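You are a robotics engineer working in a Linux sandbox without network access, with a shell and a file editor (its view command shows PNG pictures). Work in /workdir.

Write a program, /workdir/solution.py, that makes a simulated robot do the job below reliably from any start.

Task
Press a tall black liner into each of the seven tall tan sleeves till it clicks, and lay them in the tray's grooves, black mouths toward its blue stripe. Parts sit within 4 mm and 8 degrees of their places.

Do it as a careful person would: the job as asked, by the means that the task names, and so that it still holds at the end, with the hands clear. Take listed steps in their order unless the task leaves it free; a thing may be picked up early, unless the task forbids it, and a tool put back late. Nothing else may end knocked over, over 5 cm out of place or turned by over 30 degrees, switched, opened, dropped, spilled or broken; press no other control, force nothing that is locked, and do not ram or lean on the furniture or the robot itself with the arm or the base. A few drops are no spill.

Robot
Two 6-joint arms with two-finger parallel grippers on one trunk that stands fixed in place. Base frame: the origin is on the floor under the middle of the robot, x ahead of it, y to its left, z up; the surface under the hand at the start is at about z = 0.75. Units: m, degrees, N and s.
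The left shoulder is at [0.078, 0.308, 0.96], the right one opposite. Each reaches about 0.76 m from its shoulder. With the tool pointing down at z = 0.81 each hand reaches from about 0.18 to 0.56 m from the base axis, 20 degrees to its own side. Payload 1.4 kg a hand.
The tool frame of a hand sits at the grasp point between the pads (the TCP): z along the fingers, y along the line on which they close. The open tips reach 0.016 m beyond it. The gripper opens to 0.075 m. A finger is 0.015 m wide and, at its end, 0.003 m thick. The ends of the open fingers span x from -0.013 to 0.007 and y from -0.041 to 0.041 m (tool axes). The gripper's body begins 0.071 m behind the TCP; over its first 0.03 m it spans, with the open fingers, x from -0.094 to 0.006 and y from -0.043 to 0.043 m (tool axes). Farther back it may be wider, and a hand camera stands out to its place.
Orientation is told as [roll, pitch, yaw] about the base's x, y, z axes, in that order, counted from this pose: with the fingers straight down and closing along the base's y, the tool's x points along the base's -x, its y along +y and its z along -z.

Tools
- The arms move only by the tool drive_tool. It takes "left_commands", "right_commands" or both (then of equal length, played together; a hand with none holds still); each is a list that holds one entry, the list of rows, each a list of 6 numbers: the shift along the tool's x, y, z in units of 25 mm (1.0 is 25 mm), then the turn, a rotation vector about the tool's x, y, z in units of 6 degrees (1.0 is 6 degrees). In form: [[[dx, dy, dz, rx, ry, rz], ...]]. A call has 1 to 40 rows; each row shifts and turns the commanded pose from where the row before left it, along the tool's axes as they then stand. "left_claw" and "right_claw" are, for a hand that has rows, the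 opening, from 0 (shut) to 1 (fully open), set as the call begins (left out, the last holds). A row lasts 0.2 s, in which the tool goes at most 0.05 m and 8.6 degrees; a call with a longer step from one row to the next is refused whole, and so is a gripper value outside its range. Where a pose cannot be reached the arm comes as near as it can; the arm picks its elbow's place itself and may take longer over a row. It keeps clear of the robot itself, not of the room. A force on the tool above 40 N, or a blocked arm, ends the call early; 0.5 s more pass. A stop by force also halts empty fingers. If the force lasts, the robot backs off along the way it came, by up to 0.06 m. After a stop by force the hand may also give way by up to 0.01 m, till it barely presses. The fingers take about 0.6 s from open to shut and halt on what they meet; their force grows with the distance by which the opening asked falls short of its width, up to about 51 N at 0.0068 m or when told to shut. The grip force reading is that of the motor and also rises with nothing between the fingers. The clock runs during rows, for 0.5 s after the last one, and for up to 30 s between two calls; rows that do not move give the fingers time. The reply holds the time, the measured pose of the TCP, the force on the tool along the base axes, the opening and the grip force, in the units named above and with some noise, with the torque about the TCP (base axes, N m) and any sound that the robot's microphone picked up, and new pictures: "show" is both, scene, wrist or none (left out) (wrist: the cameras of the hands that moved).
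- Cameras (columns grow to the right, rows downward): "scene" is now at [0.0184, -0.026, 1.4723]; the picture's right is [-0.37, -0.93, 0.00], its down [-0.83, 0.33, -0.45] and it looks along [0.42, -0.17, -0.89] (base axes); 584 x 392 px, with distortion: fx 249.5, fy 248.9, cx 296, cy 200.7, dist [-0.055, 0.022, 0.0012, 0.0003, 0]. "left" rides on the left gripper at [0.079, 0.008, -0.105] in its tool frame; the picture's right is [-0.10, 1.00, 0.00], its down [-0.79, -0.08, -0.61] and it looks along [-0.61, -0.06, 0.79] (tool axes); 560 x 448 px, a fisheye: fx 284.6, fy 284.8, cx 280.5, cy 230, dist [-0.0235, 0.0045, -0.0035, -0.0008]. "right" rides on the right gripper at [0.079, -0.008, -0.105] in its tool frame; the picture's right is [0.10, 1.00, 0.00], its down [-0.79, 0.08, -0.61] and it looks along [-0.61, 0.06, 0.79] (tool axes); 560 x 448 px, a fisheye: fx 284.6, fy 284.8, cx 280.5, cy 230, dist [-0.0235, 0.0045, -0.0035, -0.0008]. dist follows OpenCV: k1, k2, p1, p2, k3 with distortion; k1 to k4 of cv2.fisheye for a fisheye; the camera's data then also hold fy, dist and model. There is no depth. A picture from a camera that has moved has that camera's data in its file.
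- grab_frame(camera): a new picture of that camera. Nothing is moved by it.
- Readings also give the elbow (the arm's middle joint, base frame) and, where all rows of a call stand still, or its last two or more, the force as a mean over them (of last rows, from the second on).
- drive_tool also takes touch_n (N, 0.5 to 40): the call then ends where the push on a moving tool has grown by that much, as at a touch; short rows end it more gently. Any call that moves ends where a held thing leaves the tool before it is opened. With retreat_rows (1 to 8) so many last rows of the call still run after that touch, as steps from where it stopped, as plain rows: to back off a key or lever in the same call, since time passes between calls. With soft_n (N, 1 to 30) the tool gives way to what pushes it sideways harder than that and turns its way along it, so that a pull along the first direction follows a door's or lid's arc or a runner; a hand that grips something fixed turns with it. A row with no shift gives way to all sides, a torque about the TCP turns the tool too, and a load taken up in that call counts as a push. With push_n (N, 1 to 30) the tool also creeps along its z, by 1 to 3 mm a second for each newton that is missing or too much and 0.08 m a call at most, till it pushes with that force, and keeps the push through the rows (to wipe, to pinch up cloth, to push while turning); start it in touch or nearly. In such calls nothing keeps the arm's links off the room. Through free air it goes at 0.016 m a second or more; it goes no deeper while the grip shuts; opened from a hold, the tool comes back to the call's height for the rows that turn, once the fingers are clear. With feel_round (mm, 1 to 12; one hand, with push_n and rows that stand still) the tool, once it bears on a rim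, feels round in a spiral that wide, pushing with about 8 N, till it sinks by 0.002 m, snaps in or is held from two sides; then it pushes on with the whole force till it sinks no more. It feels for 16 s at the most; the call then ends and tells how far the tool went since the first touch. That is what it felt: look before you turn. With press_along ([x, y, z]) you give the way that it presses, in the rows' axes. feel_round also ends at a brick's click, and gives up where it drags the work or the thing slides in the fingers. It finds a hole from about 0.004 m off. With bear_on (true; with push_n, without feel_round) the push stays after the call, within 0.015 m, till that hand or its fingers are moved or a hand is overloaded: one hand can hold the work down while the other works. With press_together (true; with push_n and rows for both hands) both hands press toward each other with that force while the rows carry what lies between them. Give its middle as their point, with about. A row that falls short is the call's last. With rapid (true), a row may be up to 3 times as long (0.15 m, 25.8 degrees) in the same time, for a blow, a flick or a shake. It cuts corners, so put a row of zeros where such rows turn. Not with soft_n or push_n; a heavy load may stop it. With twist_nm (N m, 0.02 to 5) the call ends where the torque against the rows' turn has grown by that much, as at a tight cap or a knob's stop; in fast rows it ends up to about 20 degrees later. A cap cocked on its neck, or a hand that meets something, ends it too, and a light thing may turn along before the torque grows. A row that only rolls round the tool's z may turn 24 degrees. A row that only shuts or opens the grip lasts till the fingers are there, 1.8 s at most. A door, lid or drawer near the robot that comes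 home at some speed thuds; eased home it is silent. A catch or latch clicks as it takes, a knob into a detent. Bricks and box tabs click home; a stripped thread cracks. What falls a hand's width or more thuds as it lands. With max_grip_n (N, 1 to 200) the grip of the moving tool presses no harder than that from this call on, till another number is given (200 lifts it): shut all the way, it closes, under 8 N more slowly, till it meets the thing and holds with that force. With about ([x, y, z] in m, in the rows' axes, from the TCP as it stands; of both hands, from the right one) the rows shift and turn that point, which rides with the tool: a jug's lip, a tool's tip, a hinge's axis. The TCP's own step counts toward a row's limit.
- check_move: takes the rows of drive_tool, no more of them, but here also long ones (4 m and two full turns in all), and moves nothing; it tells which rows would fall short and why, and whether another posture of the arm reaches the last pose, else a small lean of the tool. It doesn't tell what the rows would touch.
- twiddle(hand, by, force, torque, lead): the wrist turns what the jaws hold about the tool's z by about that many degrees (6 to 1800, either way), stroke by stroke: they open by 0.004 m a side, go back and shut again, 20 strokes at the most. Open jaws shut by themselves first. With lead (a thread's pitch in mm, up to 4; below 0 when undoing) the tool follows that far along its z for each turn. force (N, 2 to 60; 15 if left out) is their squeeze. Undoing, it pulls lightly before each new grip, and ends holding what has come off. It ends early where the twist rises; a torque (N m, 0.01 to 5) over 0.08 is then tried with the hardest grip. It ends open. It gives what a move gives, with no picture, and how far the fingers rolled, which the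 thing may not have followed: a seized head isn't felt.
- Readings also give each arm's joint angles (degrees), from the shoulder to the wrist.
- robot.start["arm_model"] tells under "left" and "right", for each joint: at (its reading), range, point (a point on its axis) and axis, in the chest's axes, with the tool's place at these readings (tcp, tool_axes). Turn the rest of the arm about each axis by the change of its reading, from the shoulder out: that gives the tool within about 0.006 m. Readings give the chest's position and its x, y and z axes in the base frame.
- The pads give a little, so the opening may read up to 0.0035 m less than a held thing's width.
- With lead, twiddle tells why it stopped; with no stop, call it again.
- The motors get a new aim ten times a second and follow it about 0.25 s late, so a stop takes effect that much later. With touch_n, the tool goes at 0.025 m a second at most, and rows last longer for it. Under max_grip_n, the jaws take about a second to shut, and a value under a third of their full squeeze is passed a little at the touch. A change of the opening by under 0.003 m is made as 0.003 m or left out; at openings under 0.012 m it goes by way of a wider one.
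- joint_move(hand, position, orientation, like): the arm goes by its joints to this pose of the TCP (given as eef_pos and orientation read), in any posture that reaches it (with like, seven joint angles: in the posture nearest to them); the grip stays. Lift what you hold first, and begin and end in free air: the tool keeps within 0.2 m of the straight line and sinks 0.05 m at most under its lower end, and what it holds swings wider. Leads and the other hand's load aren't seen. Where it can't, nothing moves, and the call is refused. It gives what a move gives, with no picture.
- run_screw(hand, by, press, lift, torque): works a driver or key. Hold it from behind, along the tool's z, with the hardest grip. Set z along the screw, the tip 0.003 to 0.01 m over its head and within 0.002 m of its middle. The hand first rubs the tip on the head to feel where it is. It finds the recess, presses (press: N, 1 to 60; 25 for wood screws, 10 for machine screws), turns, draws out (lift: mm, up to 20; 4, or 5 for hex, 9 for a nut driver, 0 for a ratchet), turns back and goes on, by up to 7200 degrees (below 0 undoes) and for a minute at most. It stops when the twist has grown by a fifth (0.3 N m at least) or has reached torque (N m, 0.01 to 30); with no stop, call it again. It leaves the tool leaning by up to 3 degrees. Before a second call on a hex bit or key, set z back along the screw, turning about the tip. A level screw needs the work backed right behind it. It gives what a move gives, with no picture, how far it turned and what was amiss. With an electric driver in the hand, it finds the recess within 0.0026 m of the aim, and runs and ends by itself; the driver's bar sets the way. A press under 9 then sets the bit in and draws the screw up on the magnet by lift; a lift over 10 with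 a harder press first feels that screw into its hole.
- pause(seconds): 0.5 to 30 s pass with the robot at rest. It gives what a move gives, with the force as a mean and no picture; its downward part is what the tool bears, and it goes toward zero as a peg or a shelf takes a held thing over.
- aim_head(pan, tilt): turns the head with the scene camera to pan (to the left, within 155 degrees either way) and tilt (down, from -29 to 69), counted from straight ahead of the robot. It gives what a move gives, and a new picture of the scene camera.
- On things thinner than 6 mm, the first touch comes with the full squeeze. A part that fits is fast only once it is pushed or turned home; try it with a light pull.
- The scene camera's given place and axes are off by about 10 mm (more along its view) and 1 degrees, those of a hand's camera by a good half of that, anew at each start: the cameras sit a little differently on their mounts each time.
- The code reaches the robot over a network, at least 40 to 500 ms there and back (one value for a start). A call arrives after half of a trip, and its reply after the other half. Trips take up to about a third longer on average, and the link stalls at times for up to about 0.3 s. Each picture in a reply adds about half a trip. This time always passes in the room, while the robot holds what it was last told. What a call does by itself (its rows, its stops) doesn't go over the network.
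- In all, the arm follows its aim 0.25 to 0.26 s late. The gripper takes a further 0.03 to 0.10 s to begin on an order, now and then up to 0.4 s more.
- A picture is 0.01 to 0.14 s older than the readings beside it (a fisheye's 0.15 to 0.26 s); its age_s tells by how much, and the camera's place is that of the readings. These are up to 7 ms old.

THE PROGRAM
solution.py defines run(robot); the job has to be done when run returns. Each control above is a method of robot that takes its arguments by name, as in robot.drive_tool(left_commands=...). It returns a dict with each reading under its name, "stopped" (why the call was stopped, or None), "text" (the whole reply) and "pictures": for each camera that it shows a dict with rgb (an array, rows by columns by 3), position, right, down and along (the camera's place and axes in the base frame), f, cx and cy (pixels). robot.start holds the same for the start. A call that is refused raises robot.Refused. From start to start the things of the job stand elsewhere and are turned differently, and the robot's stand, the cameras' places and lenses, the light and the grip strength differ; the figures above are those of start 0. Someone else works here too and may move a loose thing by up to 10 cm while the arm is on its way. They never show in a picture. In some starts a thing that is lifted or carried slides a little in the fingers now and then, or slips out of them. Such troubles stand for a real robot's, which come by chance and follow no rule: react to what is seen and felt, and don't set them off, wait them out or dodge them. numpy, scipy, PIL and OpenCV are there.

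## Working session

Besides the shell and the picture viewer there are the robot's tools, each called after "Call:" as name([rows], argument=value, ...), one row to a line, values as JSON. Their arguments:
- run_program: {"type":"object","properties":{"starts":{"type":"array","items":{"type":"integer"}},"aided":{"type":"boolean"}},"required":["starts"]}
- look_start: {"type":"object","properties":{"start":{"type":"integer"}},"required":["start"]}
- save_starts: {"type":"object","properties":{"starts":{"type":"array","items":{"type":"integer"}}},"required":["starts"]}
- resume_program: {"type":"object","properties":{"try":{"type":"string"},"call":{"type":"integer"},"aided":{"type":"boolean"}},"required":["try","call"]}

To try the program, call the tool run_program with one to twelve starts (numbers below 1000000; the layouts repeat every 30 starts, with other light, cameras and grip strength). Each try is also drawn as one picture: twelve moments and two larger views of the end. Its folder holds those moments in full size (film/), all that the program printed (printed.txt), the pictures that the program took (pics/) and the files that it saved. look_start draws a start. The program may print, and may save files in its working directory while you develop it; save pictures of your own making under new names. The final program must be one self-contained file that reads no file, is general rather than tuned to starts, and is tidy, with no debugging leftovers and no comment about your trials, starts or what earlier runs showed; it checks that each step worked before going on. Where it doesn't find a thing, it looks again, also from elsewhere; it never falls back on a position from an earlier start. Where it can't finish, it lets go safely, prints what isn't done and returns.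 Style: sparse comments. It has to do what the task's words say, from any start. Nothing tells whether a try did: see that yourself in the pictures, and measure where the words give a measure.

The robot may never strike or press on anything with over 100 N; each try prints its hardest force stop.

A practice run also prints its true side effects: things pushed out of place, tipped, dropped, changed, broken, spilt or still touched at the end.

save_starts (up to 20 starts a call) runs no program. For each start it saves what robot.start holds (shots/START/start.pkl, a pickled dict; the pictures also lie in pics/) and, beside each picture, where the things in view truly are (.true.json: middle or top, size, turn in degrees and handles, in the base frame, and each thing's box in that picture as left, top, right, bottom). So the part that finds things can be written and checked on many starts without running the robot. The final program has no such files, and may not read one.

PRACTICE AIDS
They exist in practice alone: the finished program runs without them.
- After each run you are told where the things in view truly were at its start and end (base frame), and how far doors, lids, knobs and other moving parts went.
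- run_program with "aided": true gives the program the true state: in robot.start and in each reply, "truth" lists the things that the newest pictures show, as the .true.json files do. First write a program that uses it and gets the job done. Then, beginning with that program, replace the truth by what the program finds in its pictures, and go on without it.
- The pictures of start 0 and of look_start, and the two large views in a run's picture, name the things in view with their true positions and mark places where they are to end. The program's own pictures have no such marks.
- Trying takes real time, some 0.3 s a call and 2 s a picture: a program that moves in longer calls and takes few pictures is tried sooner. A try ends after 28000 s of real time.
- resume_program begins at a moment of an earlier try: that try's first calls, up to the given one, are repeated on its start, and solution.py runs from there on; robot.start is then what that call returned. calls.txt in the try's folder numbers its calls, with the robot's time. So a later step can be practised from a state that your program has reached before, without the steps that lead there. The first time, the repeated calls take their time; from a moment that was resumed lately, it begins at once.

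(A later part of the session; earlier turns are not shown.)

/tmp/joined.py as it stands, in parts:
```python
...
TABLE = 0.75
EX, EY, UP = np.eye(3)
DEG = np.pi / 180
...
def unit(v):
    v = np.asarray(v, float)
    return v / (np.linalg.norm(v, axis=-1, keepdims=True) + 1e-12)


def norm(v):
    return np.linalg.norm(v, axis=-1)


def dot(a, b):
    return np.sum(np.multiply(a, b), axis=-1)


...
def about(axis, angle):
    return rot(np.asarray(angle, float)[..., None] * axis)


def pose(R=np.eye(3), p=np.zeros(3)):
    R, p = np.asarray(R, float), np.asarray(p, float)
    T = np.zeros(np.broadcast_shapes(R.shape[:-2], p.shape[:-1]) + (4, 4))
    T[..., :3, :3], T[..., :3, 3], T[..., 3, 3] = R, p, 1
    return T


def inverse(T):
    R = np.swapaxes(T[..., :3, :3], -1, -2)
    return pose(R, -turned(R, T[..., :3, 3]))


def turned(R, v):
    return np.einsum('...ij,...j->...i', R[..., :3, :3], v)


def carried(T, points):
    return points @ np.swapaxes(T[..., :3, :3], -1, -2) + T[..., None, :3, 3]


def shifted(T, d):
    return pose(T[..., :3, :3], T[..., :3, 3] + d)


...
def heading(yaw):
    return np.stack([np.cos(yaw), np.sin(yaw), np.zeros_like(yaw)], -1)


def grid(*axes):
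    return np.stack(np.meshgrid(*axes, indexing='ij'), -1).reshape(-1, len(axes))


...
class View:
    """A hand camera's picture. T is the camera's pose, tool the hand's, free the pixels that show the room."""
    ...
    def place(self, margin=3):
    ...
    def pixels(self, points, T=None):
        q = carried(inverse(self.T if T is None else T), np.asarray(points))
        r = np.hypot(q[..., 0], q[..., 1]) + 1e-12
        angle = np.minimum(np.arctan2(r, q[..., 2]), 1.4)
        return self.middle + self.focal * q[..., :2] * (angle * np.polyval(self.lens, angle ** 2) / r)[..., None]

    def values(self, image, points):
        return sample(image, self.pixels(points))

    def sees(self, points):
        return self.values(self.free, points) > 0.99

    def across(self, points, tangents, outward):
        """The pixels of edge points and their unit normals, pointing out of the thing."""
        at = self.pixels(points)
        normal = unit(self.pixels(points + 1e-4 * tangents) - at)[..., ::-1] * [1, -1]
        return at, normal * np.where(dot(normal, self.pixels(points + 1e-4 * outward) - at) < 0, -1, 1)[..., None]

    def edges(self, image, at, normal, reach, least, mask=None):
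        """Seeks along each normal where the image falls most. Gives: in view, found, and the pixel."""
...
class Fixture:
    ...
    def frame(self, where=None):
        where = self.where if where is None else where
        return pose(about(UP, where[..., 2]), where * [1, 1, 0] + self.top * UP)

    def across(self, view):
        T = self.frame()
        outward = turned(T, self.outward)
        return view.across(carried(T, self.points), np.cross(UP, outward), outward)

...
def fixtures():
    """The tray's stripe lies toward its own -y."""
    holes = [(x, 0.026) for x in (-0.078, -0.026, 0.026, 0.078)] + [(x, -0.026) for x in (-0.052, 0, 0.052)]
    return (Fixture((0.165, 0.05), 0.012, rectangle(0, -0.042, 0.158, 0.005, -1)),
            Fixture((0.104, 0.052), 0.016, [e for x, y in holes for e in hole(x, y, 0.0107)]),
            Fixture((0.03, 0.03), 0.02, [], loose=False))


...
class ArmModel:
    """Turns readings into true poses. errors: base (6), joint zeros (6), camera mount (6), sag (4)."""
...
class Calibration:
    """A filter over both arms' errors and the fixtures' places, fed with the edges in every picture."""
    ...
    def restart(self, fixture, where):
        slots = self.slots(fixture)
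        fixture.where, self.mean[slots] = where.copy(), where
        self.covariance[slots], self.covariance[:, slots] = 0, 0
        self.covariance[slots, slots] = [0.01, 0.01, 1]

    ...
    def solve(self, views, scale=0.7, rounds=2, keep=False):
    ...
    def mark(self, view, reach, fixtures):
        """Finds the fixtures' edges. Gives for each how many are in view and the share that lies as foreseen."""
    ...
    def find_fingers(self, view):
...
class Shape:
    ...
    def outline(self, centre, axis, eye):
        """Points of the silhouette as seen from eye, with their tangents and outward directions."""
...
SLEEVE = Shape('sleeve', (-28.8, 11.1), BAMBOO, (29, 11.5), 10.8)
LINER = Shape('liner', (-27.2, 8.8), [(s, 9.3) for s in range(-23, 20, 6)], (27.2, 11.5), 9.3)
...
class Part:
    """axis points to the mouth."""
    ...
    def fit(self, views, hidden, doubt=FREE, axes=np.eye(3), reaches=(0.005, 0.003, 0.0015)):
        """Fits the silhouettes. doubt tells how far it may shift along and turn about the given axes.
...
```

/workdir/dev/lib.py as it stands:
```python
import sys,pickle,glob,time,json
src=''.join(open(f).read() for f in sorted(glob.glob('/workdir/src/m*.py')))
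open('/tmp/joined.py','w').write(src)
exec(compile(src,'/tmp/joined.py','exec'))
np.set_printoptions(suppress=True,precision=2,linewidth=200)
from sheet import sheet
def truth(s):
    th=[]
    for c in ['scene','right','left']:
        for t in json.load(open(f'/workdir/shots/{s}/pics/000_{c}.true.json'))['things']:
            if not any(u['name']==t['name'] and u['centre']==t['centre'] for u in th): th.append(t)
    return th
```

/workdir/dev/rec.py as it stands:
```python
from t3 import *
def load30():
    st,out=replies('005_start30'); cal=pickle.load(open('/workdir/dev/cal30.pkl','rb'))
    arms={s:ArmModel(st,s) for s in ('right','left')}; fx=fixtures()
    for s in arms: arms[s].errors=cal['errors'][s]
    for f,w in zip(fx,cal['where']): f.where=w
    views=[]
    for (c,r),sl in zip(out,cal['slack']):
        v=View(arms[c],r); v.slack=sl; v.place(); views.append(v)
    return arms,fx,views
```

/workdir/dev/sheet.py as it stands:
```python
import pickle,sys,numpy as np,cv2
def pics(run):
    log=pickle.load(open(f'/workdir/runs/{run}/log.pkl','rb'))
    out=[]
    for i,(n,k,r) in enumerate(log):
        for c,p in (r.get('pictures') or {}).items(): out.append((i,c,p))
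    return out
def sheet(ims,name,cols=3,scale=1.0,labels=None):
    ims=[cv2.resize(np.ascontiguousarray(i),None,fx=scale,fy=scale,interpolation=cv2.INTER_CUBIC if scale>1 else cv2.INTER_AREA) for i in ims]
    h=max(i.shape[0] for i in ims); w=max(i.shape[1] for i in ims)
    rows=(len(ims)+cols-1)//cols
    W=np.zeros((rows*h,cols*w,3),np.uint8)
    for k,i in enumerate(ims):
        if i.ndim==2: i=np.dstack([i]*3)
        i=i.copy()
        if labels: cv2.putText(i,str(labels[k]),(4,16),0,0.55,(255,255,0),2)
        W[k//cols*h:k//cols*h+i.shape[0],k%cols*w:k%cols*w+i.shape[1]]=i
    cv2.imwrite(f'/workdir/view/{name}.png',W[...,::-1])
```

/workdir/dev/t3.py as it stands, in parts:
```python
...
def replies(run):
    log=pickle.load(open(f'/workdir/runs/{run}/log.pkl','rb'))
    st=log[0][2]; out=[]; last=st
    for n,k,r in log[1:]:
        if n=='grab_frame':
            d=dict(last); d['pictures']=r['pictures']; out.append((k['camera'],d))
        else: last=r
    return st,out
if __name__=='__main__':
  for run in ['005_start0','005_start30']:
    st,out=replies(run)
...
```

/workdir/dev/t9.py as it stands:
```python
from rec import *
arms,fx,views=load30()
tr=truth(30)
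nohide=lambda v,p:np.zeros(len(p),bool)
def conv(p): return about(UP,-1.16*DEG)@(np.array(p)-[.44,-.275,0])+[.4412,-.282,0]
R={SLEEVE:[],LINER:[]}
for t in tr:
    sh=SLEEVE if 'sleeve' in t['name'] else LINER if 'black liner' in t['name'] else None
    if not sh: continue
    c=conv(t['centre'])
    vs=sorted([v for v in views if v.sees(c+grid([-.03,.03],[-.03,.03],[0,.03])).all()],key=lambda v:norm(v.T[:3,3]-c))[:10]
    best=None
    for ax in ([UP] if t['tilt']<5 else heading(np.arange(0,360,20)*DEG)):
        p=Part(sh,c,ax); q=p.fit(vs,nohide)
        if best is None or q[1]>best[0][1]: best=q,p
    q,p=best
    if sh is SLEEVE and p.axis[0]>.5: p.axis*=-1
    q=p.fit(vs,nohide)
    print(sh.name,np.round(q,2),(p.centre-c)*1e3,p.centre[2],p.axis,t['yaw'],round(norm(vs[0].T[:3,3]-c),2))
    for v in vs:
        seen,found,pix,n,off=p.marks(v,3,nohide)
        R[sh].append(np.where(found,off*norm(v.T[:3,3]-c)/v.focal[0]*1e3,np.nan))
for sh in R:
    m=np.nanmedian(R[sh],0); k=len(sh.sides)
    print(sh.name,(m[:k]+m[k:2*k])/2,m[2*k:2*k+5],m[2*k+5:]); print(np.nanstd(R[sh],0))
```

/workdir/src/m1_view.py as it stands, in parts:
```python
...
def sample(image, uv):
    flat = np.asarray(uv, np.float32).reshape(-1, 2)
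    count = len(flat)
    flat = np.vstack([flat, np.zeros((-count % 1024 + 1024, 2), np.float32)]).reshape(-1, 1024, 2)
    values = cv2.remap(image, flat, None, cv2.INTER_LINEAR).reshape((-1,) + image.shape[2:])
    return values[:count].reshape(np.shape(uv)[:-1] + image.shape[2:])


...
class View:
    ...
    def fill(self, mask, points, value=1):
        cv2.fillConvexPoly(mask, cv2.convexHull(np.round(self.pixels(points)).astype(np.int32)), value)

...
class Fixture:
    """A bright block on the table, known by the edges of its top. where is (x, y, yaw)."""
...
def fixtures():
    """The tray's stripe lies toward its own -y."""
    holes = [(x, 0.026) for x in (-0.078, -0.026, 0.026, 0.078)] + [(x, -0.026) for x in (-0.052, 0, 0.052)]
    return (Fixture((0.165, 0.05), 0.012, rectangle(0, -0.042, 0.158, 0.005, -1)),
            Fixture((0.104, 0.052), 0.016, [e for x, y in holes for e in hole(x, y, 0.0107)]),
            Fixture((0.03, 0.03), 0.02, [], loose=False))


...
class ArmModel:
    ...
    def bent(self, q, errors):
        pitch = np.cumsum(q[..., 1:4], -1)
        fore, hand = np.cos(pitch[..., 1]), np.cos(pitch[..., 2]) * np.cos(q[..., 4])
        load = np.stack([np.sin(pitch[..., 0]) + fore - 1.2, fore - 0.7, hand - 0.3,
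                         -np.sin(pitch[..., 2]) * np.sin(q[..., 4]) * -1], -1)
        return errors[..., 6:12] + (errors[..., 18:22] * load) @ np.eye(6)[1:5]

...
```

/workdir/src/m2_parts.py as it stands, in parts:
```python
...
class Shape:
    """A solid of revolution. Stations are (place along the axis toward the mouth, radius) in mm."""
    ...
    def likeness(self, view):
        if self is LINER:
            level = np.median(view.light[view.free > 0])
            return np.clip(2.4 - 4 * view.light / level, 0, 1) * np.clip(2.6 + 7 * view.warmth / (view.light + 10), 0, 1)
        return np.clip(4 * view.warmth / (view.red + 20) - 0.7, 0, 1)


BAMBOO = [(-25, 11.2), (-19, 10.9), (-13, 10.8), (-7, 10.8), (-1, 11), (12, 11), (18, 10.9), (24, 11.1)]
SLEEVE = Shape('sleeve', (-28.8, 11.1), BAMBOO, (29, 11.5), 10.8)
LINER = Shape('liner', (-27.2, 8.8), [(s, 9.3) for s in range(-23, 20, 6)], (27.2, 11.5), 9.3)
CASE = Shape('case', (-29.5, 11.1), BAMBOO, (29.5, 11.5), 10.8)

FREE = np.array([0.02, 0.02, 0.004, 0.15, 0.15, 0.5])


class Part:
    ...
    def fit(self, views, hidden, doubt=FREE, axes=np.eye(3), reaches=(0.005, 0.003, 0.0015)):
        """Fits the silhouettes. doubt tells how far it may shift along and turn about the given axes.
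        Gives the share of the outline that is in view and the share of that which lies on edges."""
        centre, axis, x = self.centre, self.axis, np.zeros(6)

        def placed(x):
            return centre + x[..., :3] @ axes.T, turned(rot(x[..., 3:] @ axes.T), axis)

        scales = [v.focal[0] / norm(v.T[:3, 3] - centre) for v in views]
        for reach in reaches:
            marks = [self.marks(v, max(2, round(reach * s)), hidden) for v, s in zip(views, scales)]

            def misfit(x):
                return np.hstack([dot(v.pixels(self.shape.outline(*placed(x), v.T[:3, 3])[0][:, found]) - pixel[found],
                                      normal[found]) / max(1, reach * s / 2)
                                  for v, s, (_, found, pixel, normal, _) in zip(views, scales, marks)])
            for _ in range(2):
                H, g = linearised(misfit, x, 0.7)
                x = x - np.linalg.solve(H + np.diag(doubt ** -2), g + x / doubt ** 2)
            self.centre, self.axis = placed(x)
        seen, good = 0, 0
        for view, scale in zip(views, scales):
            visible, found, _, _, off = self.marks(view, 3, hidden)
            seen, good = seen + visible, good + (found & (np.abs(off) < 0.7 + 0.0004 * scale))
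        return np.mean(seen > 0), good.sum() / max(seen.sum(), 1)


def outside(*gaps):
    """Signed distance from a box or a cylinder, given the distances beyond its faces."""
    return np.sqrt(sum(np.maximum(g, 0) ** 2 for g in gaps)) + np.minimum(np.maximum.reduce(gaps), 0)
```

```bash
cd /workdir/dev; sed -i 's/^def conv(p).*/w=fx[1].where; print([f.where for f in fx])\ndef conv(p): return about(UP,w[2]+np.pi\/2)@(np.array(p)-[.44,-.275,0])+[w[0],w[1],0]/' t9.py; python t9.py | cut -c1-120 | head -16; python -c "
from lib import *
for s in range(40):
    for t in truth(s):
        if 'tray' in t['name'] and 'groov' not in t['name']: print(s,t['name'],t['centre'],t['size'],t['yaw'],t['foot_top_z'])
print(set(t['name'] for s in range(40) for t in truth(s)))
"
```

```text
[array([ 0.24, -0.13, -1.62]), array([ 0.44, -0.28, -1.6 ]), array([ 0.43, -0.1 , -3.17])]
sleeve [1.   0.93] [-0.9   0.18  2.24] 0.7852384114123597 [ 0.02 -0.    1.  ] -89.0 0.27
sleeve [1.   0.98] [-1.47  0.39  2.71] 0.785710661600973 [ 0.01 -0.01  1.  ] -89.0 0.25
sleeve [1.   0.98] [-0.76  0.3   2.71] 0.7857076220831701 [ 0.   -0.01  1.  ] -89.0 0.27
sleeve [1.   0.95] [-0.64  0.1   2.29] 0.7852853354112173 [ 0.01 -0.    1.  ] -89.0 0.28
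sleeve [1.   0.95] [-0.91  0.21  2.23] 0.7852295401778937 [ 0.01 -0.01  1.  ] -89.0 0.22
sleeve [1.   0.99] [0.13 0.52 1.51] 0.767511880676233 [-0.99 -0.14 -0.01] -80.0 0.21
sleeve [1.   0.99] [-0.14 -0.01  1.47] 0.7674665572390214 [-0.99  0.12 -0.01] -95.0 0.24
liner [1.   0.88] [-0.03  0.03  1.7 ] 0.7616982380342144 [0.96 0.28 0.02] -79.0 0.28
liner [1. 1.] [ 0.15 -0.51  0.19] 0.7611918370361972 [0.78 0.63 0.04] -140.0 0.24
liner [1.  0.9] [0.5  0.69 0.54] 0.7605423913325398 [0.82 0.57 0.01] -53.0 0.36
liner [1.   0.84] [-0.04  0.72  0.24] 0.7612366580310818 [0.66 0.75 0.  ] -127.0 0.4
liner [1. 1.] [ 0.07  0.28 -0.3 ] 0.7606995066882655 [0.11 0.99 0.05] -95.0 0.27
liner [1. 1.] [0.37 0.66 0.66] 0.7616639668173485 [0.98 0.2  0.03] -167.0 0.26
liner [1. 1.] [ 0.97 -0.1  -0.96] 0.7600386394387825 [-0.99  0.13  0.06] -4.0 0.34
sleeve [0.44 0.31 0.19 0.04 0.13 0.35 0.1  0.68] [ 0.08  0.02  0.   -0.02  0.12] [-0.01  0.06  0.05  0.04  0.02]
7 grey sleeve tray [0.391, 0.181, 0.758] [0.24, 0.17, 0.016] -88.0 [0.75, 0.766]
11 grey sleeve tray [0.464, 0.16, 0.758] [0.24, 0.17, 0.016] -88.0 [0.75, 0.766]
14 grey sleeve tray [0.523, 0.133, 0.758] [0.24, 0.17, 0.016] -85.0 [0.75, 0.766]
25 grey sleeve tray [0.469, 0.251, 0.758] [0.24, 0.17, 0.016] -99.0 [0.75, 0.766]
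29 grey sleeve tray [0.446, 0.158, 0.758] [0.24, 0.17, 0.016] -89.0 [0.75, 0.766]
31 grey sleeve tray [0.454, 0.05, 0.758] [0.24, 0.17, 0.016] -87.0 [0.75, 0.766]
37 grey sleeve tray [0.391, 0.181, 0.758] [0.24, 0.17, 0.016] -88.0 [0.75, 0.766]
{'grey sleeve tray', 'silver punch plate', 'green hose plug', 'black hose plug', 'tall black liner', 'striped grooved tray', 'tall tan sleeve', 'liner rack'}
```

```bash
cd /workdir/dev; python -c "
from lib import *
for s in range(40):
    for t in truth(s):
        if 'plate' in t['name'] or 'plug' in t['name']: print(s,t['name'],t['centre'],t['size'],t['yaw'],t['foot_top_z'])
"; cat > t10.py <<'EOF'
from rec import *
arms,fx,views=load30()
# residual of fixture edges against height changes and size
for f in fx:
    A=[];b=[]
    for v in views:
        at,n=f.across(v); seen,found,pix=v.edges(v.red,at,n,3,5)
        P=carried(f.frame(),f.points); o=turned(f.frame(),f.outward)
        r=dot(pix-at,n); found&=np.abs(r)<1.2
        J=[dot(v.pixels(P+1e-3*d)-at,n) for d in (EX,EY,UP,UP*(f.points[:,:1]/.1),o*f.outline[:,None],o*~f.outline[:,None])]+[np.ones(len(P))]
        A.append(np.array(J).T[found]); b.append(r[found])
    A=np.vstack(A);b=np.concatenate(b)
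    print(np.linalg.lstsq(A,b,rcond=None)[0],b.std(),len(b))
EOF
python t10.py
```

```text
4 black hose plug [0.338, -0.424, 0.756] [0.012, 0.012, 0.046] -178.0 [0.75, 0.762]
9 silver punch plate [0.47, 0.572, 0.772] [0.164, 0.04, 0.012] -90.0 [0.766, 0.778]
10 green hose plug [0.335, -0.474, 0.756] [0.012, 0.012, 0.046] -178.0 [0.75, 0.762]
16 silver punch plate [0.47, 0.572, 0.772] [0.164, 0.04, 0.012] -90.0 [0.766, 0.778]
19 green hose plug [0.335, -0.474, 0.756] [0.012, 0.012, 0.046] -178.0 [0.75, 0.762]
21 silver punch plate [0.47, 0.722, 0.772] [0.164, 0.04, 0.012] -90.0 [0.766, 0.778]
24 green hose plug [0.285, -0.474, 0.756] [0.012, 0.012, 0.046] -178.0 [0.75, 0.762]
33 silver punch plate [0.47, 0.572, 0.772] [0.164, 0.04, 0.012] -90.0 [0.766, 0.778]
34 black hose plug [0.338, -0.424, 0.756] [0.012, 0.012, 0.046] -178.0 [0.75, 0.762]
36 green hose plug [0.335, -0.424, 0.756] [0.012, 0.012, 0.046] -178.0 [0.75, 0.762]
39 silver punch plate [0.47, 0.572, 0.772] [0.164, 0.04, 0.012] -90.0 [0.766, 0.778]
[-0.02  0.   -0.25 -0.23 -0.34 -0.23  0.33] 0.307858164250227 12475
[-0.    0.06 -0.16 -0.35 -0.51 -0.4   0.43] 0.32935035463571943 10993
[ 0.64  0.1  -1.45 -0.76 -0.61  0.    0.37] 0.5725370711010865 2480
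```

```bash
cd /workdir/dev; cat > t10.py <<'EOF'
from t3 import *
import sys
def run(name,gamma,shrink,nest_h):
    st,out=replies(name)
    arms={s:ArmModel(st,s) for s in ('right','left')}; fx=fixtures(); C=Calibration(list(arms.values()),fx)
    cal=pickle.load(open('cal30.pkl','rb'))
    for s in arms: arms[s].errors=cal['errors'][s].copy()
    for f,w in zip(fx,cal['where']):
        C.restart(f,w); f.points=f.points-shrink*f.outward
    fx[2].top=TABLE+nest_h
    views=[]
    for k,((c,r),sl) in enumerate(zip(out,cal['slack'])):
        v=View(arms[c],r); v.slack=sl.copy(); v.place()
        if k%10==0: C.find_fingers(v)
        v.red=cv2.GaussianBlur(200*(r['pictures'][c]['rgb'][...,0].astype(np.float32)/200)**gamma,(0,0),.7)
        views.append(v)
    for it in range(2):
        for v in views: C.mark(v,3,fx)
        C.solve(views)
    print(gamma,shrink,nest_h)
    for f in fx:
        A=[];b=[]
        for v in views:
            at,n=f.across(v); seen,found,pix=v.edges(v.red,at,n,3,5)
            P=carried(f.frame(),f.points); o=turned(f.frame(),f.outward)
            r=dot(pix-at,n); found&=np.abs(r)<1.2
            J=[dot(v.pixels(P+1e-3*d)-at,n) for d in (EX,EY,UP,UP*(f.points[:,:1]/.1),o*f.outline[:,None],o*~f.outline[:,None])]+[np.ones(len(P))]
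            A.append(np.array(J).T[found]); b.append(r[found])
        A=np.vstack(A);b=np.concatenate(b)
        print(np.linalg.lstsq(A,b,rcond=None)[0],round(b.std(),3),len(b))
    w=fx[1].where; conv=lambda p: about(UP,w[2]+np.pi/2)@(np.array(p)-[.44,-.275,0])+[w[0],w[1],0]
    nohide=lambda v,p:np.zeros(len(p),bool); dz=[]
    for t in truth(30):
        sh=SLEEVE if 'sleeve' in t['name'] else LINER if 'black liner' in t['name'] else None
        if not sh: continue
        c=conv(t['centre'])
        vs=sorted([v for v in views if v.sees(c+grid([-.03,.03],[-.03,.03],[0,.03])).all()],key=lambda v:norm(v.T[:3,3]-c))[:10]
        best=None
        for ax in ([UP] if t['tilt']<5 else heading(np.arange(0,360,40)*DEG)):
            p=Part(sh,c,ax); q=p.fit(vs,nohide)
            if best is None or q[1]>best[0][1]: best=q,p
        best[1].fit(vs,nohide); dz.append((best[1].centre-c)*1e3)
    print(np.array(dz).T); print(np.std([v.slack for v in views],0)/DEG)
    for s in arms: print(s,arms[s].errors*np.r_[[1e3]*3,[1/DEG]*9,[1e3]*3,[1/DEG]*7])
run('005_start30',1,0,.02)
run('005_start30',2.2,0,.02)
run('005_start30',2.2,0.0003,.018)
EOF
python t10.py
```

```text
1 0 0.02
[ 0.   -0.04 -0.01 -0.16 -0.35 -0.22  0.32] 0.176 12507
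[-0.05  0.03  0.01 -0.29 -0.55 -0.41  0.44] 0.24 11057
[ 0.66 -0.16 -1.43 -0.66 -0.74  0.    0.46] 0.508 2562
[[-1.11 -1.15 -0.58 -0.7  -0.94  0.14 -0.25 -0.32  0.08  0.52  0.18  0.04  0.13  0.63]
 [ 0.17  0.24  0.23  0.15  0.25  0.6   0.1   0.13 -0.43  0.48  0.45  0.22  0.58  0.01]
 [ 2.64  2.21  2.45  2.32  2.43  1.39  1.53  1.93  0.46  0.5  -0.09  0.1   0.76 -0.4 ]]
[0.09 0.03 0.03 0.08 0.09 0.09]
right [ 4.   -1.61 -0.98  0.1  -1.29 -0.49 -0.87  0.79  0.21  1.01  0.83 -0.6   2.11 -0.92 -4.3  -0.33  0.27 -0.22  0.05 -0.38  1.12 -0.51]
left [-4.08  1.58  2.46  0.39 -1.12 -0.18 -0.32  0.57  0.09 -3.39 -0.67 -5.44  3.52  2.77  2.58 -0.    0.31 -0.35  0.44 -0.47  0.87 -0.49]
2.2 0 0.02
[-0.   -0.04 -0.01 -0.15 -0.29 -0.35  0.25] 0.182 12579
[-0.12  0.1   0.18 -0.2  -0.32 -0.4   0.19] 0.219 11063
[ 0.67 -0.19 -1.35 -0.61 -0.71  0.    0.31] 0.486 2561
[[-1.72 -1.85 -0.93 -0.84 -1.36 -0.65 -0.84 -0.17 -0.39  0.68  0.42 -0.39  0.34  0.42]
 [ 1.53  1.7   1.35  1.06  1.18  1.9   1.23  0.82 -0.05  0.36  0.36  0.33  0.99 -0.41]
 [ 3.05  2.85  2.71  2.56  2.56  1.95  1.78  1.92  0.41  0.75  0.22  0.07  0.89 -0.3 ]]
[0.08 0.03 0.03 0.08 0.08 0.09]
right [ 4.09 -2.09 -1.06  0.15 -1.43 -0.49 -0.87  0.83  0.23  1.11  0.85 -0.58  2.22 -0.89 -4.64 -0.36  0.24 -0.2   0.1  -0.56  1.24 -0.63]
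left [-4.16  2.04  2.7   0.3  -1.27 -0.19 -0.35  0.77  0.06 -3.39 -0.66 -5.46  3.57  2.78  2.32 -0.03  0.29 -0.38  0.43 -0.66  0.82 -0.55]
2.2 0.0003 0.018
[-0.01 -0.02 -0.09 -0.05 -0.22 -0.05  0.27] 0.195 12555
[-0.01  0.01 -0.05 -0.08 -0.28 -0.11  0.22] 0.193 11070
[ 0.   -0.02 -0.07 -0.39 -0.57  0.    0.37] 0.23 2645
[[-0.87 -1.36 -0.44 -0.44 -0.67  0.02 -0.32  0.02  0.18  0.5   0.09  0.11  0.29  0.49]
 [ 0.21  0.41  0.21  0.1   0.25  0.62  0.15  0.01 -0.46  0.38  0.33  0.22  0.36  0.18]
 [ 1.18  1.36  1.24  1.21  1.31  0.72  0.76  0.94  0.02  0.34 -0.16 -0.05  0.15  0.02]]
[0.09 0.03 0.03 0.08 0.09 0.09]
right [ 4.02 -1.69 -1.52  0.01 -1.16 -0.49 -0.87  0.66  0.14  1.13  0.82 -0.59  2.09 -0.93 -4.4  -0.35  0.28 -0.22  0.08 -0.39  1.11 -0.44]
left [-4.08  1.66  1.22  0.2  -1.13 -0.18 -0.32  0.61  0.16 -3.44 -0.68 -5.49  3.59  2.69  2.67 -0.03  0.29 -0.35  0.37 -0.4   0.73 -0.53]
```

```bash
cd /workdir; python - <<'EOF'
import re
p='src/m1_view.py'; s=open(p).read()
s=s.replace("Fixture((0.03, 0.03), 0.02, [], loose=False)","Fixture((0.0297, 0.0297), 0.018, [], loose=False)")
s=s.replace("-np.sin(pitch[..., 2]) * np.sin(q[..., 4]) * -1]","np.sin(pitch[..., 2]) * np.sin(q[..., 4])]")
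open(p,'w').write(s)
p='src/m2_parts.py'; s=open(p).read()
s=s.replace("""BAMBOO = [(-25, 11.2), (-19, 10.9), (-13, 10.8), (-7, 10.8), (-1, 11), (12, 11), (18, 10.9), (24, 11.1)]
SLEEVE = Shape('sleeve', (-28.8, 11.1), BAMBOO, (29, 11.5), 10.8)
LINER = Shape('liner', (-27.2, 8.8), [(s, 9.3) for s in range(-23, 20, 6)], (27.2, 11.5), 9.3)""",
"""BAMBOO = [(-25, 11.5), (-19, 11.1), (-13, 10.9), (-7, 10.85), (-1, 11.1), (12, 11.25), (17, 11), (23, 11.5)]
SLEEVE = Shape('sleeve', (-28.8, 11.2), BAMBOO, (29, 11.5), 11)
LINER = Shape('liner', (-27.3, 8.6), [(s, 9.5) for s in range(-23, 20, 6)], (27.3, 11.3), 9.5)""")
open(p,'w').write(s)
EOF
cat > src/m3_room.py <<'EOF'


# ---------------------------------------------------------------- the room

CELL, CORNER = 0.003, np.array([0.12, -0.75])
CELLS = CORNER + CELL * np.moveaxis(np.mgrid[:240, :460], 0, -1)
STAND = pose(p=[-0.133, 0, 0.805]), np.array([0.3, 0.6, 0.055])
DISH_FLOOR, GROOVE_FLOOR = TABLE + 0.004, TABLE + 0.0065


def level(z):
    return np.dstack([CELLS, np.broadcast_to(z, CELLS.shape[:2])])


def on_map(image, points):
    uv = (points[..., :2] - CORNER)[..., ::-1] / CELL
    return sample(image, np.clip(uv, 0, np.array(image.shape[::-1]) - 1))


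def distances(mask):
    """Signed distance from the edge of a region of the map."""
    inner, outer = (cv2.distanceTransform(m.astype(np.uint8), cv2.DIST_L2, 5) for m in (mask, ~mask))
    return np.minimum(outer - inner, 1000) * CELL


def opened(mask, size):
    return cv2.morphologyEx(mask.astype(np.uint8), cv2.MORPH_OPEN, np.ones((size, size), np.uint8)) > 0


def oblong(half_x, half_y, yaw, rim):
    """A template that is positive within a rectangle and negative on a rim around it."""
    size = int((np.hypot(half_x, half_y) + 1.5 * rim) / CELL)
    xy = CELL * np.moveaxis(np.mgrid[-size:size + 1, -size:size + 1], 0, -1) @ about(UP, yaw)[:2, :2]
    gap = np.max(np.abs(xy) - [half_x, half_y], -1)
    inner, outer = (gap < 0) & (gap > -2 * rim), (gap > CELL / 2) & (gap < rim)
    return (inner / inner.sum() - outer / outer.sum()).astype(np.float32)


def matches(image, half_x, half_y, yaws, rim):
    scores = np.array([cv2.filter2D(image.astype(np.float32), -1, oblong(half_x, half_y, yaw, rim)) for yaw in yaws])
    return scores.max(0), yaws[scores.argmax(0)]


def peaks(score, least):
    found = np.argwhere((score > least) & (score >= cv2.dilate(score, np.ones((7, 7), np.uint8))))
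    return sorted(map(tuple, found), key=lambda cell: -score[cell])[:25]


class Room:
    """What stands on the table. dish is the grey tray that the sleeves come on."""

    def __init__(self):
        self.tray, self.rack, self.nest = self.fixtures = fixtures()
        self.dish = Fixture((0.12, 0.085), 0.016, [])
        self.parts = []
        self.mat = np.zeros(CELLS.shape[:2], np.float32)
        self.clutter = [(distances(CELLS[..., 0] > 0.58), 0.25)]

    def boxes(self, skip=()):
        for fixture in self.fixtures:
            if fixture.where is not None and fixture not in skip:
                yield fixture.frame(), np.r_[fixture.half, 0]
        if self.dish.where is not None:
            for k, side in ((0, -1), (0, 1), (1, -1), (1, 1)):
                half = np.r_[self.dish.half, 0]
                middle, half[k] = side * (half[k] - 0.003) * np.eye(3)[k], 0.004
                yield self.dish.frame() @ pose(p=middle), half
            yield shifted(self.dish.frame(), (DISH_FLOOR - self.dish.top) * UP), np.r_[self.dish.half, 0]

    def distance(self, points, skip=(), clutter=True):
        """From the nearest thing, the robot's stand and the table included."""
        flat = points.reshape(-1, 3)
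        d = np.minimum(flat[:, 2] - TABLE, outside(*(np.abs(flat - STAND[0][:3, 3]) - STAND[1]).T))
        for image, height in self.clutter if clutter else ():
            d = np.minimum(d, outside(on_map(image, flat), flat[:, 2] - TABLE - height))
        low = flat[:, 2] < TABLE + 0.17
        near, least = flat[low], d[low]
        if len(near):
            lo, hi = near.min(0), near.max(0)
            for T, half in self.boxes(skip):
                x, y, z = carried(inverse(T), near).T
                least = np.minimum(least, outside(np.abs(x) - half[0], np.abs(y) - half[1], z))
            for part in self.parts:
                if part not in skip and np.all((part.centre > lo - 0.08) & (part.centre < hi + 0.08)):
                    least = np.minimum(least, part.distance(near))
        d[low] = least
        return d.reshape(points.shape[:-1])

    def hider(self, *skip):
        """A test for the points that things other than these hide from a view."""
        def hidden(view, points):
            steps = np.r_[0.004:0.03:0.005, 0.03:0.125:0.01][:, None, None]
            return self.distance(points + steps * unit(view.T[:3, 3] - points), skip, False).min(0) < 0.0005
        return hidden

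    def within(self, fixture, points, margin=0):
        if fixture.where is None:
            return np.zeros(points.shape[:-1], bool)
        local = turned(inverse(fixture.frame()), points - fixture.frame()[:3, 3])
        return np.all(np.abs(local[..., :2]) < fixture.half + margin, -1)

    def floor(self, points):
        z = np.where(self.within(self.dish, points), DISH_FLOOR, TABLE)
        z = np.where(self.within(self.rack, points), self.rack.top, z)
        return np.where(self.within(self.tray, points), GROOVE_FLOOR, z)

    def cover(self, view, things):
        """Which pixels show the table around these things."""
        mask = view.free.copy()
        for thing in things:
            if isinstance(thing, Part):
                ends = np.array([thing.at(s * (thing.shape.half + 0.002)) for s in (-1, 1)])
                ring = carried(frame_of(thing), 0.014 * heading(np.arange(12) * np.pi / 6)) - thing.centre
                view.fill(mask, (ends[:, None] + ring).reshape(-1, 3), 0)
            elif thing.where is not None:
                rim = thing.points[thing.outline] + 0.004 * thing.outward[thing.outline]
                view.fill(mask, carried(thing.frame(), np.vstack([rim, rim - (thing.top - TABLE) * UP])), 0)
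        return mask

    def matted(self, views, z, things):
        """For each cell of the map, how many views show it and how many of them show the blue or green mat."""
        seen, mat = 0, 0
        for view in views:
            uv = view.pixels(level(z))
            rgb, clear = sample(view.rgb, uv), sample(self.cover(view, things), uv) > 0.99
            seen = seen + clear
            mat = mat + (clear & (rgb[..., 0] + 6 < 0.8 * np.max(rgb[..., 1:], -1)))
        return seen, mat

    def find_dish(self, views):
        seen, mat = self.matted(views, TABLE + 0.012, self.fixtures)
        solid = np.where(seen > 0, mat < 0.2 * seen, 0.3)
        grey = np.mean([view.values(view.light, level(TABLE)) for view in views], 0)
        score, yaw = matches(solid, *self.dish.half, np.arange(0, 180, 2) * DEG, 0.012)
        best = np.unravel_index(np.argmax(score), score.shape)
        self.dish.where = np.r_[CELLS[best], yaw[best]] if score[best] > 0.55 else None

    def chart(self, views):
        """Maps the free mat and the clutter: what is broad is taken to be tall."""
        seen, mat = self.matted(views, TABLE, [*self.fixtures, self.dish, *self.parts])
        self.mat = distances(~opened(mat > 0, 2))
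        other = (seen >= 2) & (mat == 0) & (CELLS[..., 0] > 0.21)
        self.clutter = [(distances(opened(other, 13)), 0.25), (distances(opened(other, 3)), 0.014)]

    def fused(self, views, shape, z):
        total, seen = 0, 0
        for view in views:
            points = level(z)
            uv = view.pixels(points)
            weight = (sample(view.free, uv) > 0.99) * np.maximum(unit(view.T[:3, 3] - points)[..., 2] - 0.3, 0)
            total, seen = total + weight * sample(shape.likeness(view), uv), seen + weight
        return (total / np.maximum(seen, 0.1)) ** 2

    def guesses(self, views, shape):
        floor = self.floor(level(TABLE))
        lying = floor + (shape.waist + shape.radius) / 2
        score, yaw = matches(self.fused(views, shape, lying), shape.half, shape.waist, np.arange(0, 180, 10) * DEG, 0.008)
        for cell in peaks(score, 0.3):
            yield Part(shape, np.r_[CELLS[cell], lying[cell]], heading(yaw[cell]))
        floor = np.where(self.within(self.nest, level(TABLE)), SEAT, floor)
        column = np.minimum(*(self.fused(views, shape, floor + shape.half + dz) for dz in (-0.018, 0.018)))
        for cell in peaks(matches(column, 0.009, 0.009, np.zeros(1), 0.008)[0], 0.35):
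            yield Part(shape, np.r_[CELLS[cell], floor[cell] + shape.half], UP)

    def seek(self, views, shapes=(SLEEVE, LINER)):
        """Adds the parts that these views show and that aren't known yet."""
        fits = []
        for shape in shapes:
            for part in self.guesses(views, shape):
                if self.is_new(part):
                    chosen = best_views(views, part)
                    doubt = FREE if len(chosen) > 2 else RESTING
                    in_view, share = part.fit(chosen, self.hider(), doubt) if chosen else (0, 0)
                    if in_view > 0.6 and share > 0.6:
                        fits.append((share, part, chosen, doubt))
        for share, part, chosen, doubt in sorted(fits, key=lambda fit: -fit[0]):
            if self.is_new(part):
                part.orient(chosen, self.hider())
                if part.fit(chosen, self.hider(), doubt, reaches=(0.003, 0.0015))[1] > 0.72:
                    self.parts.append(part)

    def is_new(self, part):
        return all(other.distance(part.at(np.array([[-0.015], [0], [0.015]]))).min() > 0.002 for other in self.parts)


def best_views(views, part, count=5):
    box = part.at(np.array([[-0.03], [-0.015], [0], [0.015], [0.03]]))
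    showing = [v for v in views if v.sees(box).mean() > 0.5 and norm(v.T[:3, 3] - part.centre) < 0.6]
    return sorted(showing, key=lambda v: norm(v.T[:3, 3] - part.centre) / v.sees(box).mean())[:count]
EOF
python - <<'EOF'
p='/workdir/src/m2_parts.py'; s=open(p).read()
s=s.replace("""FREE = np.array([0.02, 0.02, 0.004, 0.15, 0.15, 0.5])
""","""SEAT = TABLE + 0.008
FREE = np.array([0.02, 0.02, 0.004, 0.15, 0.15, 0.5])
RESTING = np.array([0.02, 0.02, 0.0004, 0.02, 0.02, 0.5])
""")
s=s.replace("""def outside(*gaps):""","""def frame_of(part):
    \"\"\"z is the part's axis and y is level.\"\"\"
    y = unit(np.cross(UP, part.axis) if abs(part.axis[2]) < 0.9 else np.cross(part.axis, EX))
    return pose(np.stack([np.cross(y, part.axis), y, part.axis], 1), part.centre)


def outside(*gaps):""")
s=s.replace("""        return np.mean(seen > 0), good.sum() / max(seen.sum(), 1)
""","""        return np.mean(seen > 0), good.sum() / max(seen.sum(), 1)

    def mouthiness(self, views, hidden):
        \"\"\"Above 0 if the pictures show the mouth where it is taken to be, below 0 if at the other end.\"\"\"
        votes = []
        for view in views:
            to_eye = view.T[:3, 3] - self.centre
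            sideways = unit(np.cross(self.axis, to_eye))
            for end in (-1, 1):
                if self.shape is LINER:
                    for side in (-1, 1):
                        ear = self.at(end * 0.0264) + side * np.array([[0.007], [0.0105], [0.015]]) * sideways
                        inner, middle, outer = view.values(view.light, ear)
                        if view.sees(ear).all() and not hidden(view, ear).any() and outer > inner + 15:
                            votes.append(end * (0.45 - np.clip((middle - inner) / (outer - inner), 0, 1)) * 3)
                else:
                    face = self.at(end * self.shape.half)
                    spots = np.array([face, self.centre + self.shape.waist * np.cross(sideways, self.axis)])
                    if end * self.axis @ unit(view.T[:3, 3] - face) > 0.35 and view.sees(spots).all():
                        bore, wall = view.values(view.red, spots)
                        votes.append(end * np.clip((0.75 - bore / wall) * 4, -1, 1))
        return np.sum(votes) / (len(votes) + 0.5)

    def orient(self, views, hidden):
        self.sureness = self.mouthiness(views, hidden)
        if self.sureness < 0:
            self.axis, self.sureness = -self.axis, -self.sureness
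""")
open(p,'w').write(s)
EOF
cd dev; cat > t11.py <<'EOF'
from rec import *
arms,fx,views=load30()
def show_map(room,name='a'):
    im=np.zeros(CELLS.shape[:2]+(3,),np.uint8)
    im[room.mat>0]=(60,90,150)
    im[room.clutter[-1][0]<0]=(200,200,0); im[room.clutter[0][0]<0]=(200,0,0)
    for f in [*room.fixtures,room.dish]: im[room.within(f,level(TABLE))]=(200,200,200) if f is not room.dish else (100,100,100)
    for p in room.parts:
        im[p.distance(level(p.centre[2]))<0]=(0,0,0) if p.shape is LINER else (220,130,60)
        im[norm(level(p.centre[2])-p.at(.027))<.006]=(0,255,0)
    return im[::-1,::-1]
if __name__=='__main__':
  ims=[]
  for sel in (views[:8]+views[45:53],views[10:13]+views[60:63],views[20:21],views[85:86]):
    room=Room()
    for f,g in zip(room.fixtures,fx): f.where=g.where
    t0=time.time(); room.find_dish(sel); t1=time.time(); room.seek(sel); t2=time.time(); room.chart(sel)
    print(len(sel),room.dish.where,t1-t0,t2-t1,time.time()-t2)
    for p in room.parts: print('  ',p.shape.name,p.centre*1e3,p.axis,round(p.sureness,2))
    ims.append(show_map(room))
  sheet(ims,'a',2,1.8)
EOF
python t11.py
```

```text
16 [0.47 0.09 1.54] 0.8769471645355225 2.2697606086730957 0.2437741756439209
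   sleeve [516.6  118.37 786.16] [ 0.  0. -1.] 0.35
   sleeve [513.93  10.48 785.37] [ 0.  0. -1.] 0.38
   sleeve [514.99 172.8  785.33] [ 0.01  0.01 -1.  ] 0.4
   liner [ 333.45 -225.51  759.9 ] [0.1  0.99 0.05] 0.67
   liner [ 343.61 -124.57  760.41] [0.78 0.63 0.04] 0.8
   sleeve [511.68  64.4  785.6 ] [ 0.01 -0.   -1.  ] 0.34
   sleeve [436.28  12.05 784.96] [-0. -0. -1.] 0.14
   sleeve [442.09 155.96 768.65] [-0.99 -0.14 -0.  ] 0.8
   sleeve [441.27  91.52 768.11] [-0.99  0.12 -0.01] 0.86
   liner [ 520.39 -361.57  760.27] [ 0.82  0.57 -0.  ] 0.44
   liner [ 389.94 -456.91  760.13] [-0.99  0.12  0.05] 0.31
   liner [ 525.23 -150.43  761.38] [0.98 0.2  0.  ] 0.64
   liner [496.4  -76.27 760.58] [0.96 0.29 0.03] 0.7
   liner [ 585.82 -359.02  761.89] [ 0.67  0.75 -0.01] 0.49
6 [0.47 0.09 1.57] 0.6209046840667725 1.3427269458770752 0.08846044540405273
   sleeve [436.5   11.32 783.02] [-0.01 -0.    1.  ] 0.0
   sleeve [513.62 172.6  786.96] [ 0.  0. -1.] 0.1
   sleeve [515.72   7.97 783.24] [-0.    0.02 -1.  ] 0.41
   sleeve [516.19 118.67 786.19] [ 0.  0. -1.] 0.24
   sleeve [513.15  63.32 783.8 ] [-0.    0.01 -1.  ] 0.47
   liner [ 343.75 -124.5   760.68] [0.77 0.64 0.06] 0.65
   liner [ 525.51 -150.31  761.75] [0.98 0.2  0.03] 0.68
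   liner [ 390.08 -457.58  759.95] [-0.99  0.12  0.05] 0.39
   liner [ 520.91 -361.25  760.39] [ 0.83  0.56 -0.  ] 0.43
   liner [ 588.15 -359.48  760.49] [0.64 0.77 0.01] 0.47
   sleeve [442.39 156.21 768.62] [-0.99 -0.14 -0.  ] 0.67
   sleeve [441.1   91.82 767.82] [ 0.99 -0.12  0.  ] 0.0
   liner [ 334.04 -225.39  760.49] [0.11 0.99 0.05] 0.67
   liner [496.27 -75.93 761.57] [0.96 0.29 0.04] 0.6
1 None 0.5227506160736084 0.5934128761291504 0.01706075668334961
   sleeve [447.1   96.1  761.36] [-0.99  0.13 -0.02] 0.67
   sleeve [521.67  12.52 779.16] [-0.02 -0.   -1.  ] 0.04
   sleeve [519.67  68.17 779.16] [-0.02 -0.01 -1.  ] 0.18
   liner [ 344.44 -124.59  760.36] [ 0.79  0.62 -0.  ] 0.69
   liner [ 526.55 -151.14  760.4 ] [0.98 0.19 0.  ] 0.57
   liner [ 334.34 -225.96  760.29] [0.12 0.99 0.01] 0.66
   liner [ 389.84 -457.27  760.34] [-1.    0.09  0.01] 0.24
   liner [497.7  -76.26 760.39] [ 0.96  0.27 -0.  ] 0.64
   liner [ 587.54 -360.86  760.4 ] [0.67 0.75 0.  ] 0.1
   sleeve [441.32  14.6  779.18] [0.03 0.01 1.  ] 0.38
   liner [ 520.12 -362.12  760.35] [0.84 0.55 0.  ] 0.56
   sleeve [523.96 123.28 779.1 ] [0.01 0.01 1.  ] 0.01
   sleeve [523.27 179.89 779.13] [-0.01 -0.01 -1.  ] 0.36
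1 [0.47 0.09 1.57] 0.47717785835266113 0.6743407249450684 0.01900506019592285
   liner [ 343.33 -125.12  760.31] [0.78 0.63 0.02] 0.59
   liner [ 525.04 -151.99  760.42] [0.99 0.17 0.  ] 0.59
   sleeve [514.47   9.37 783.13] [ 0.02 -0.02  1.  ] 0.01
   liner [496.14 -77.28 760.4 ] [0.96 0.27 0.  ] 0.75
   sleeve [436.26  11.9  783.13] [-0.02 -0.02  1.  ] 0.3
   sleeve [512.47  63.39 783.11] [0.03 0.   1.  ] 0.05
   liner [ 586.43 -359.98  760.34] [0.63 0.78 0.02] 0.42
   liner [ 519.89 -361.2   760.34] [0.81 0.58 0.01] 0.68
```

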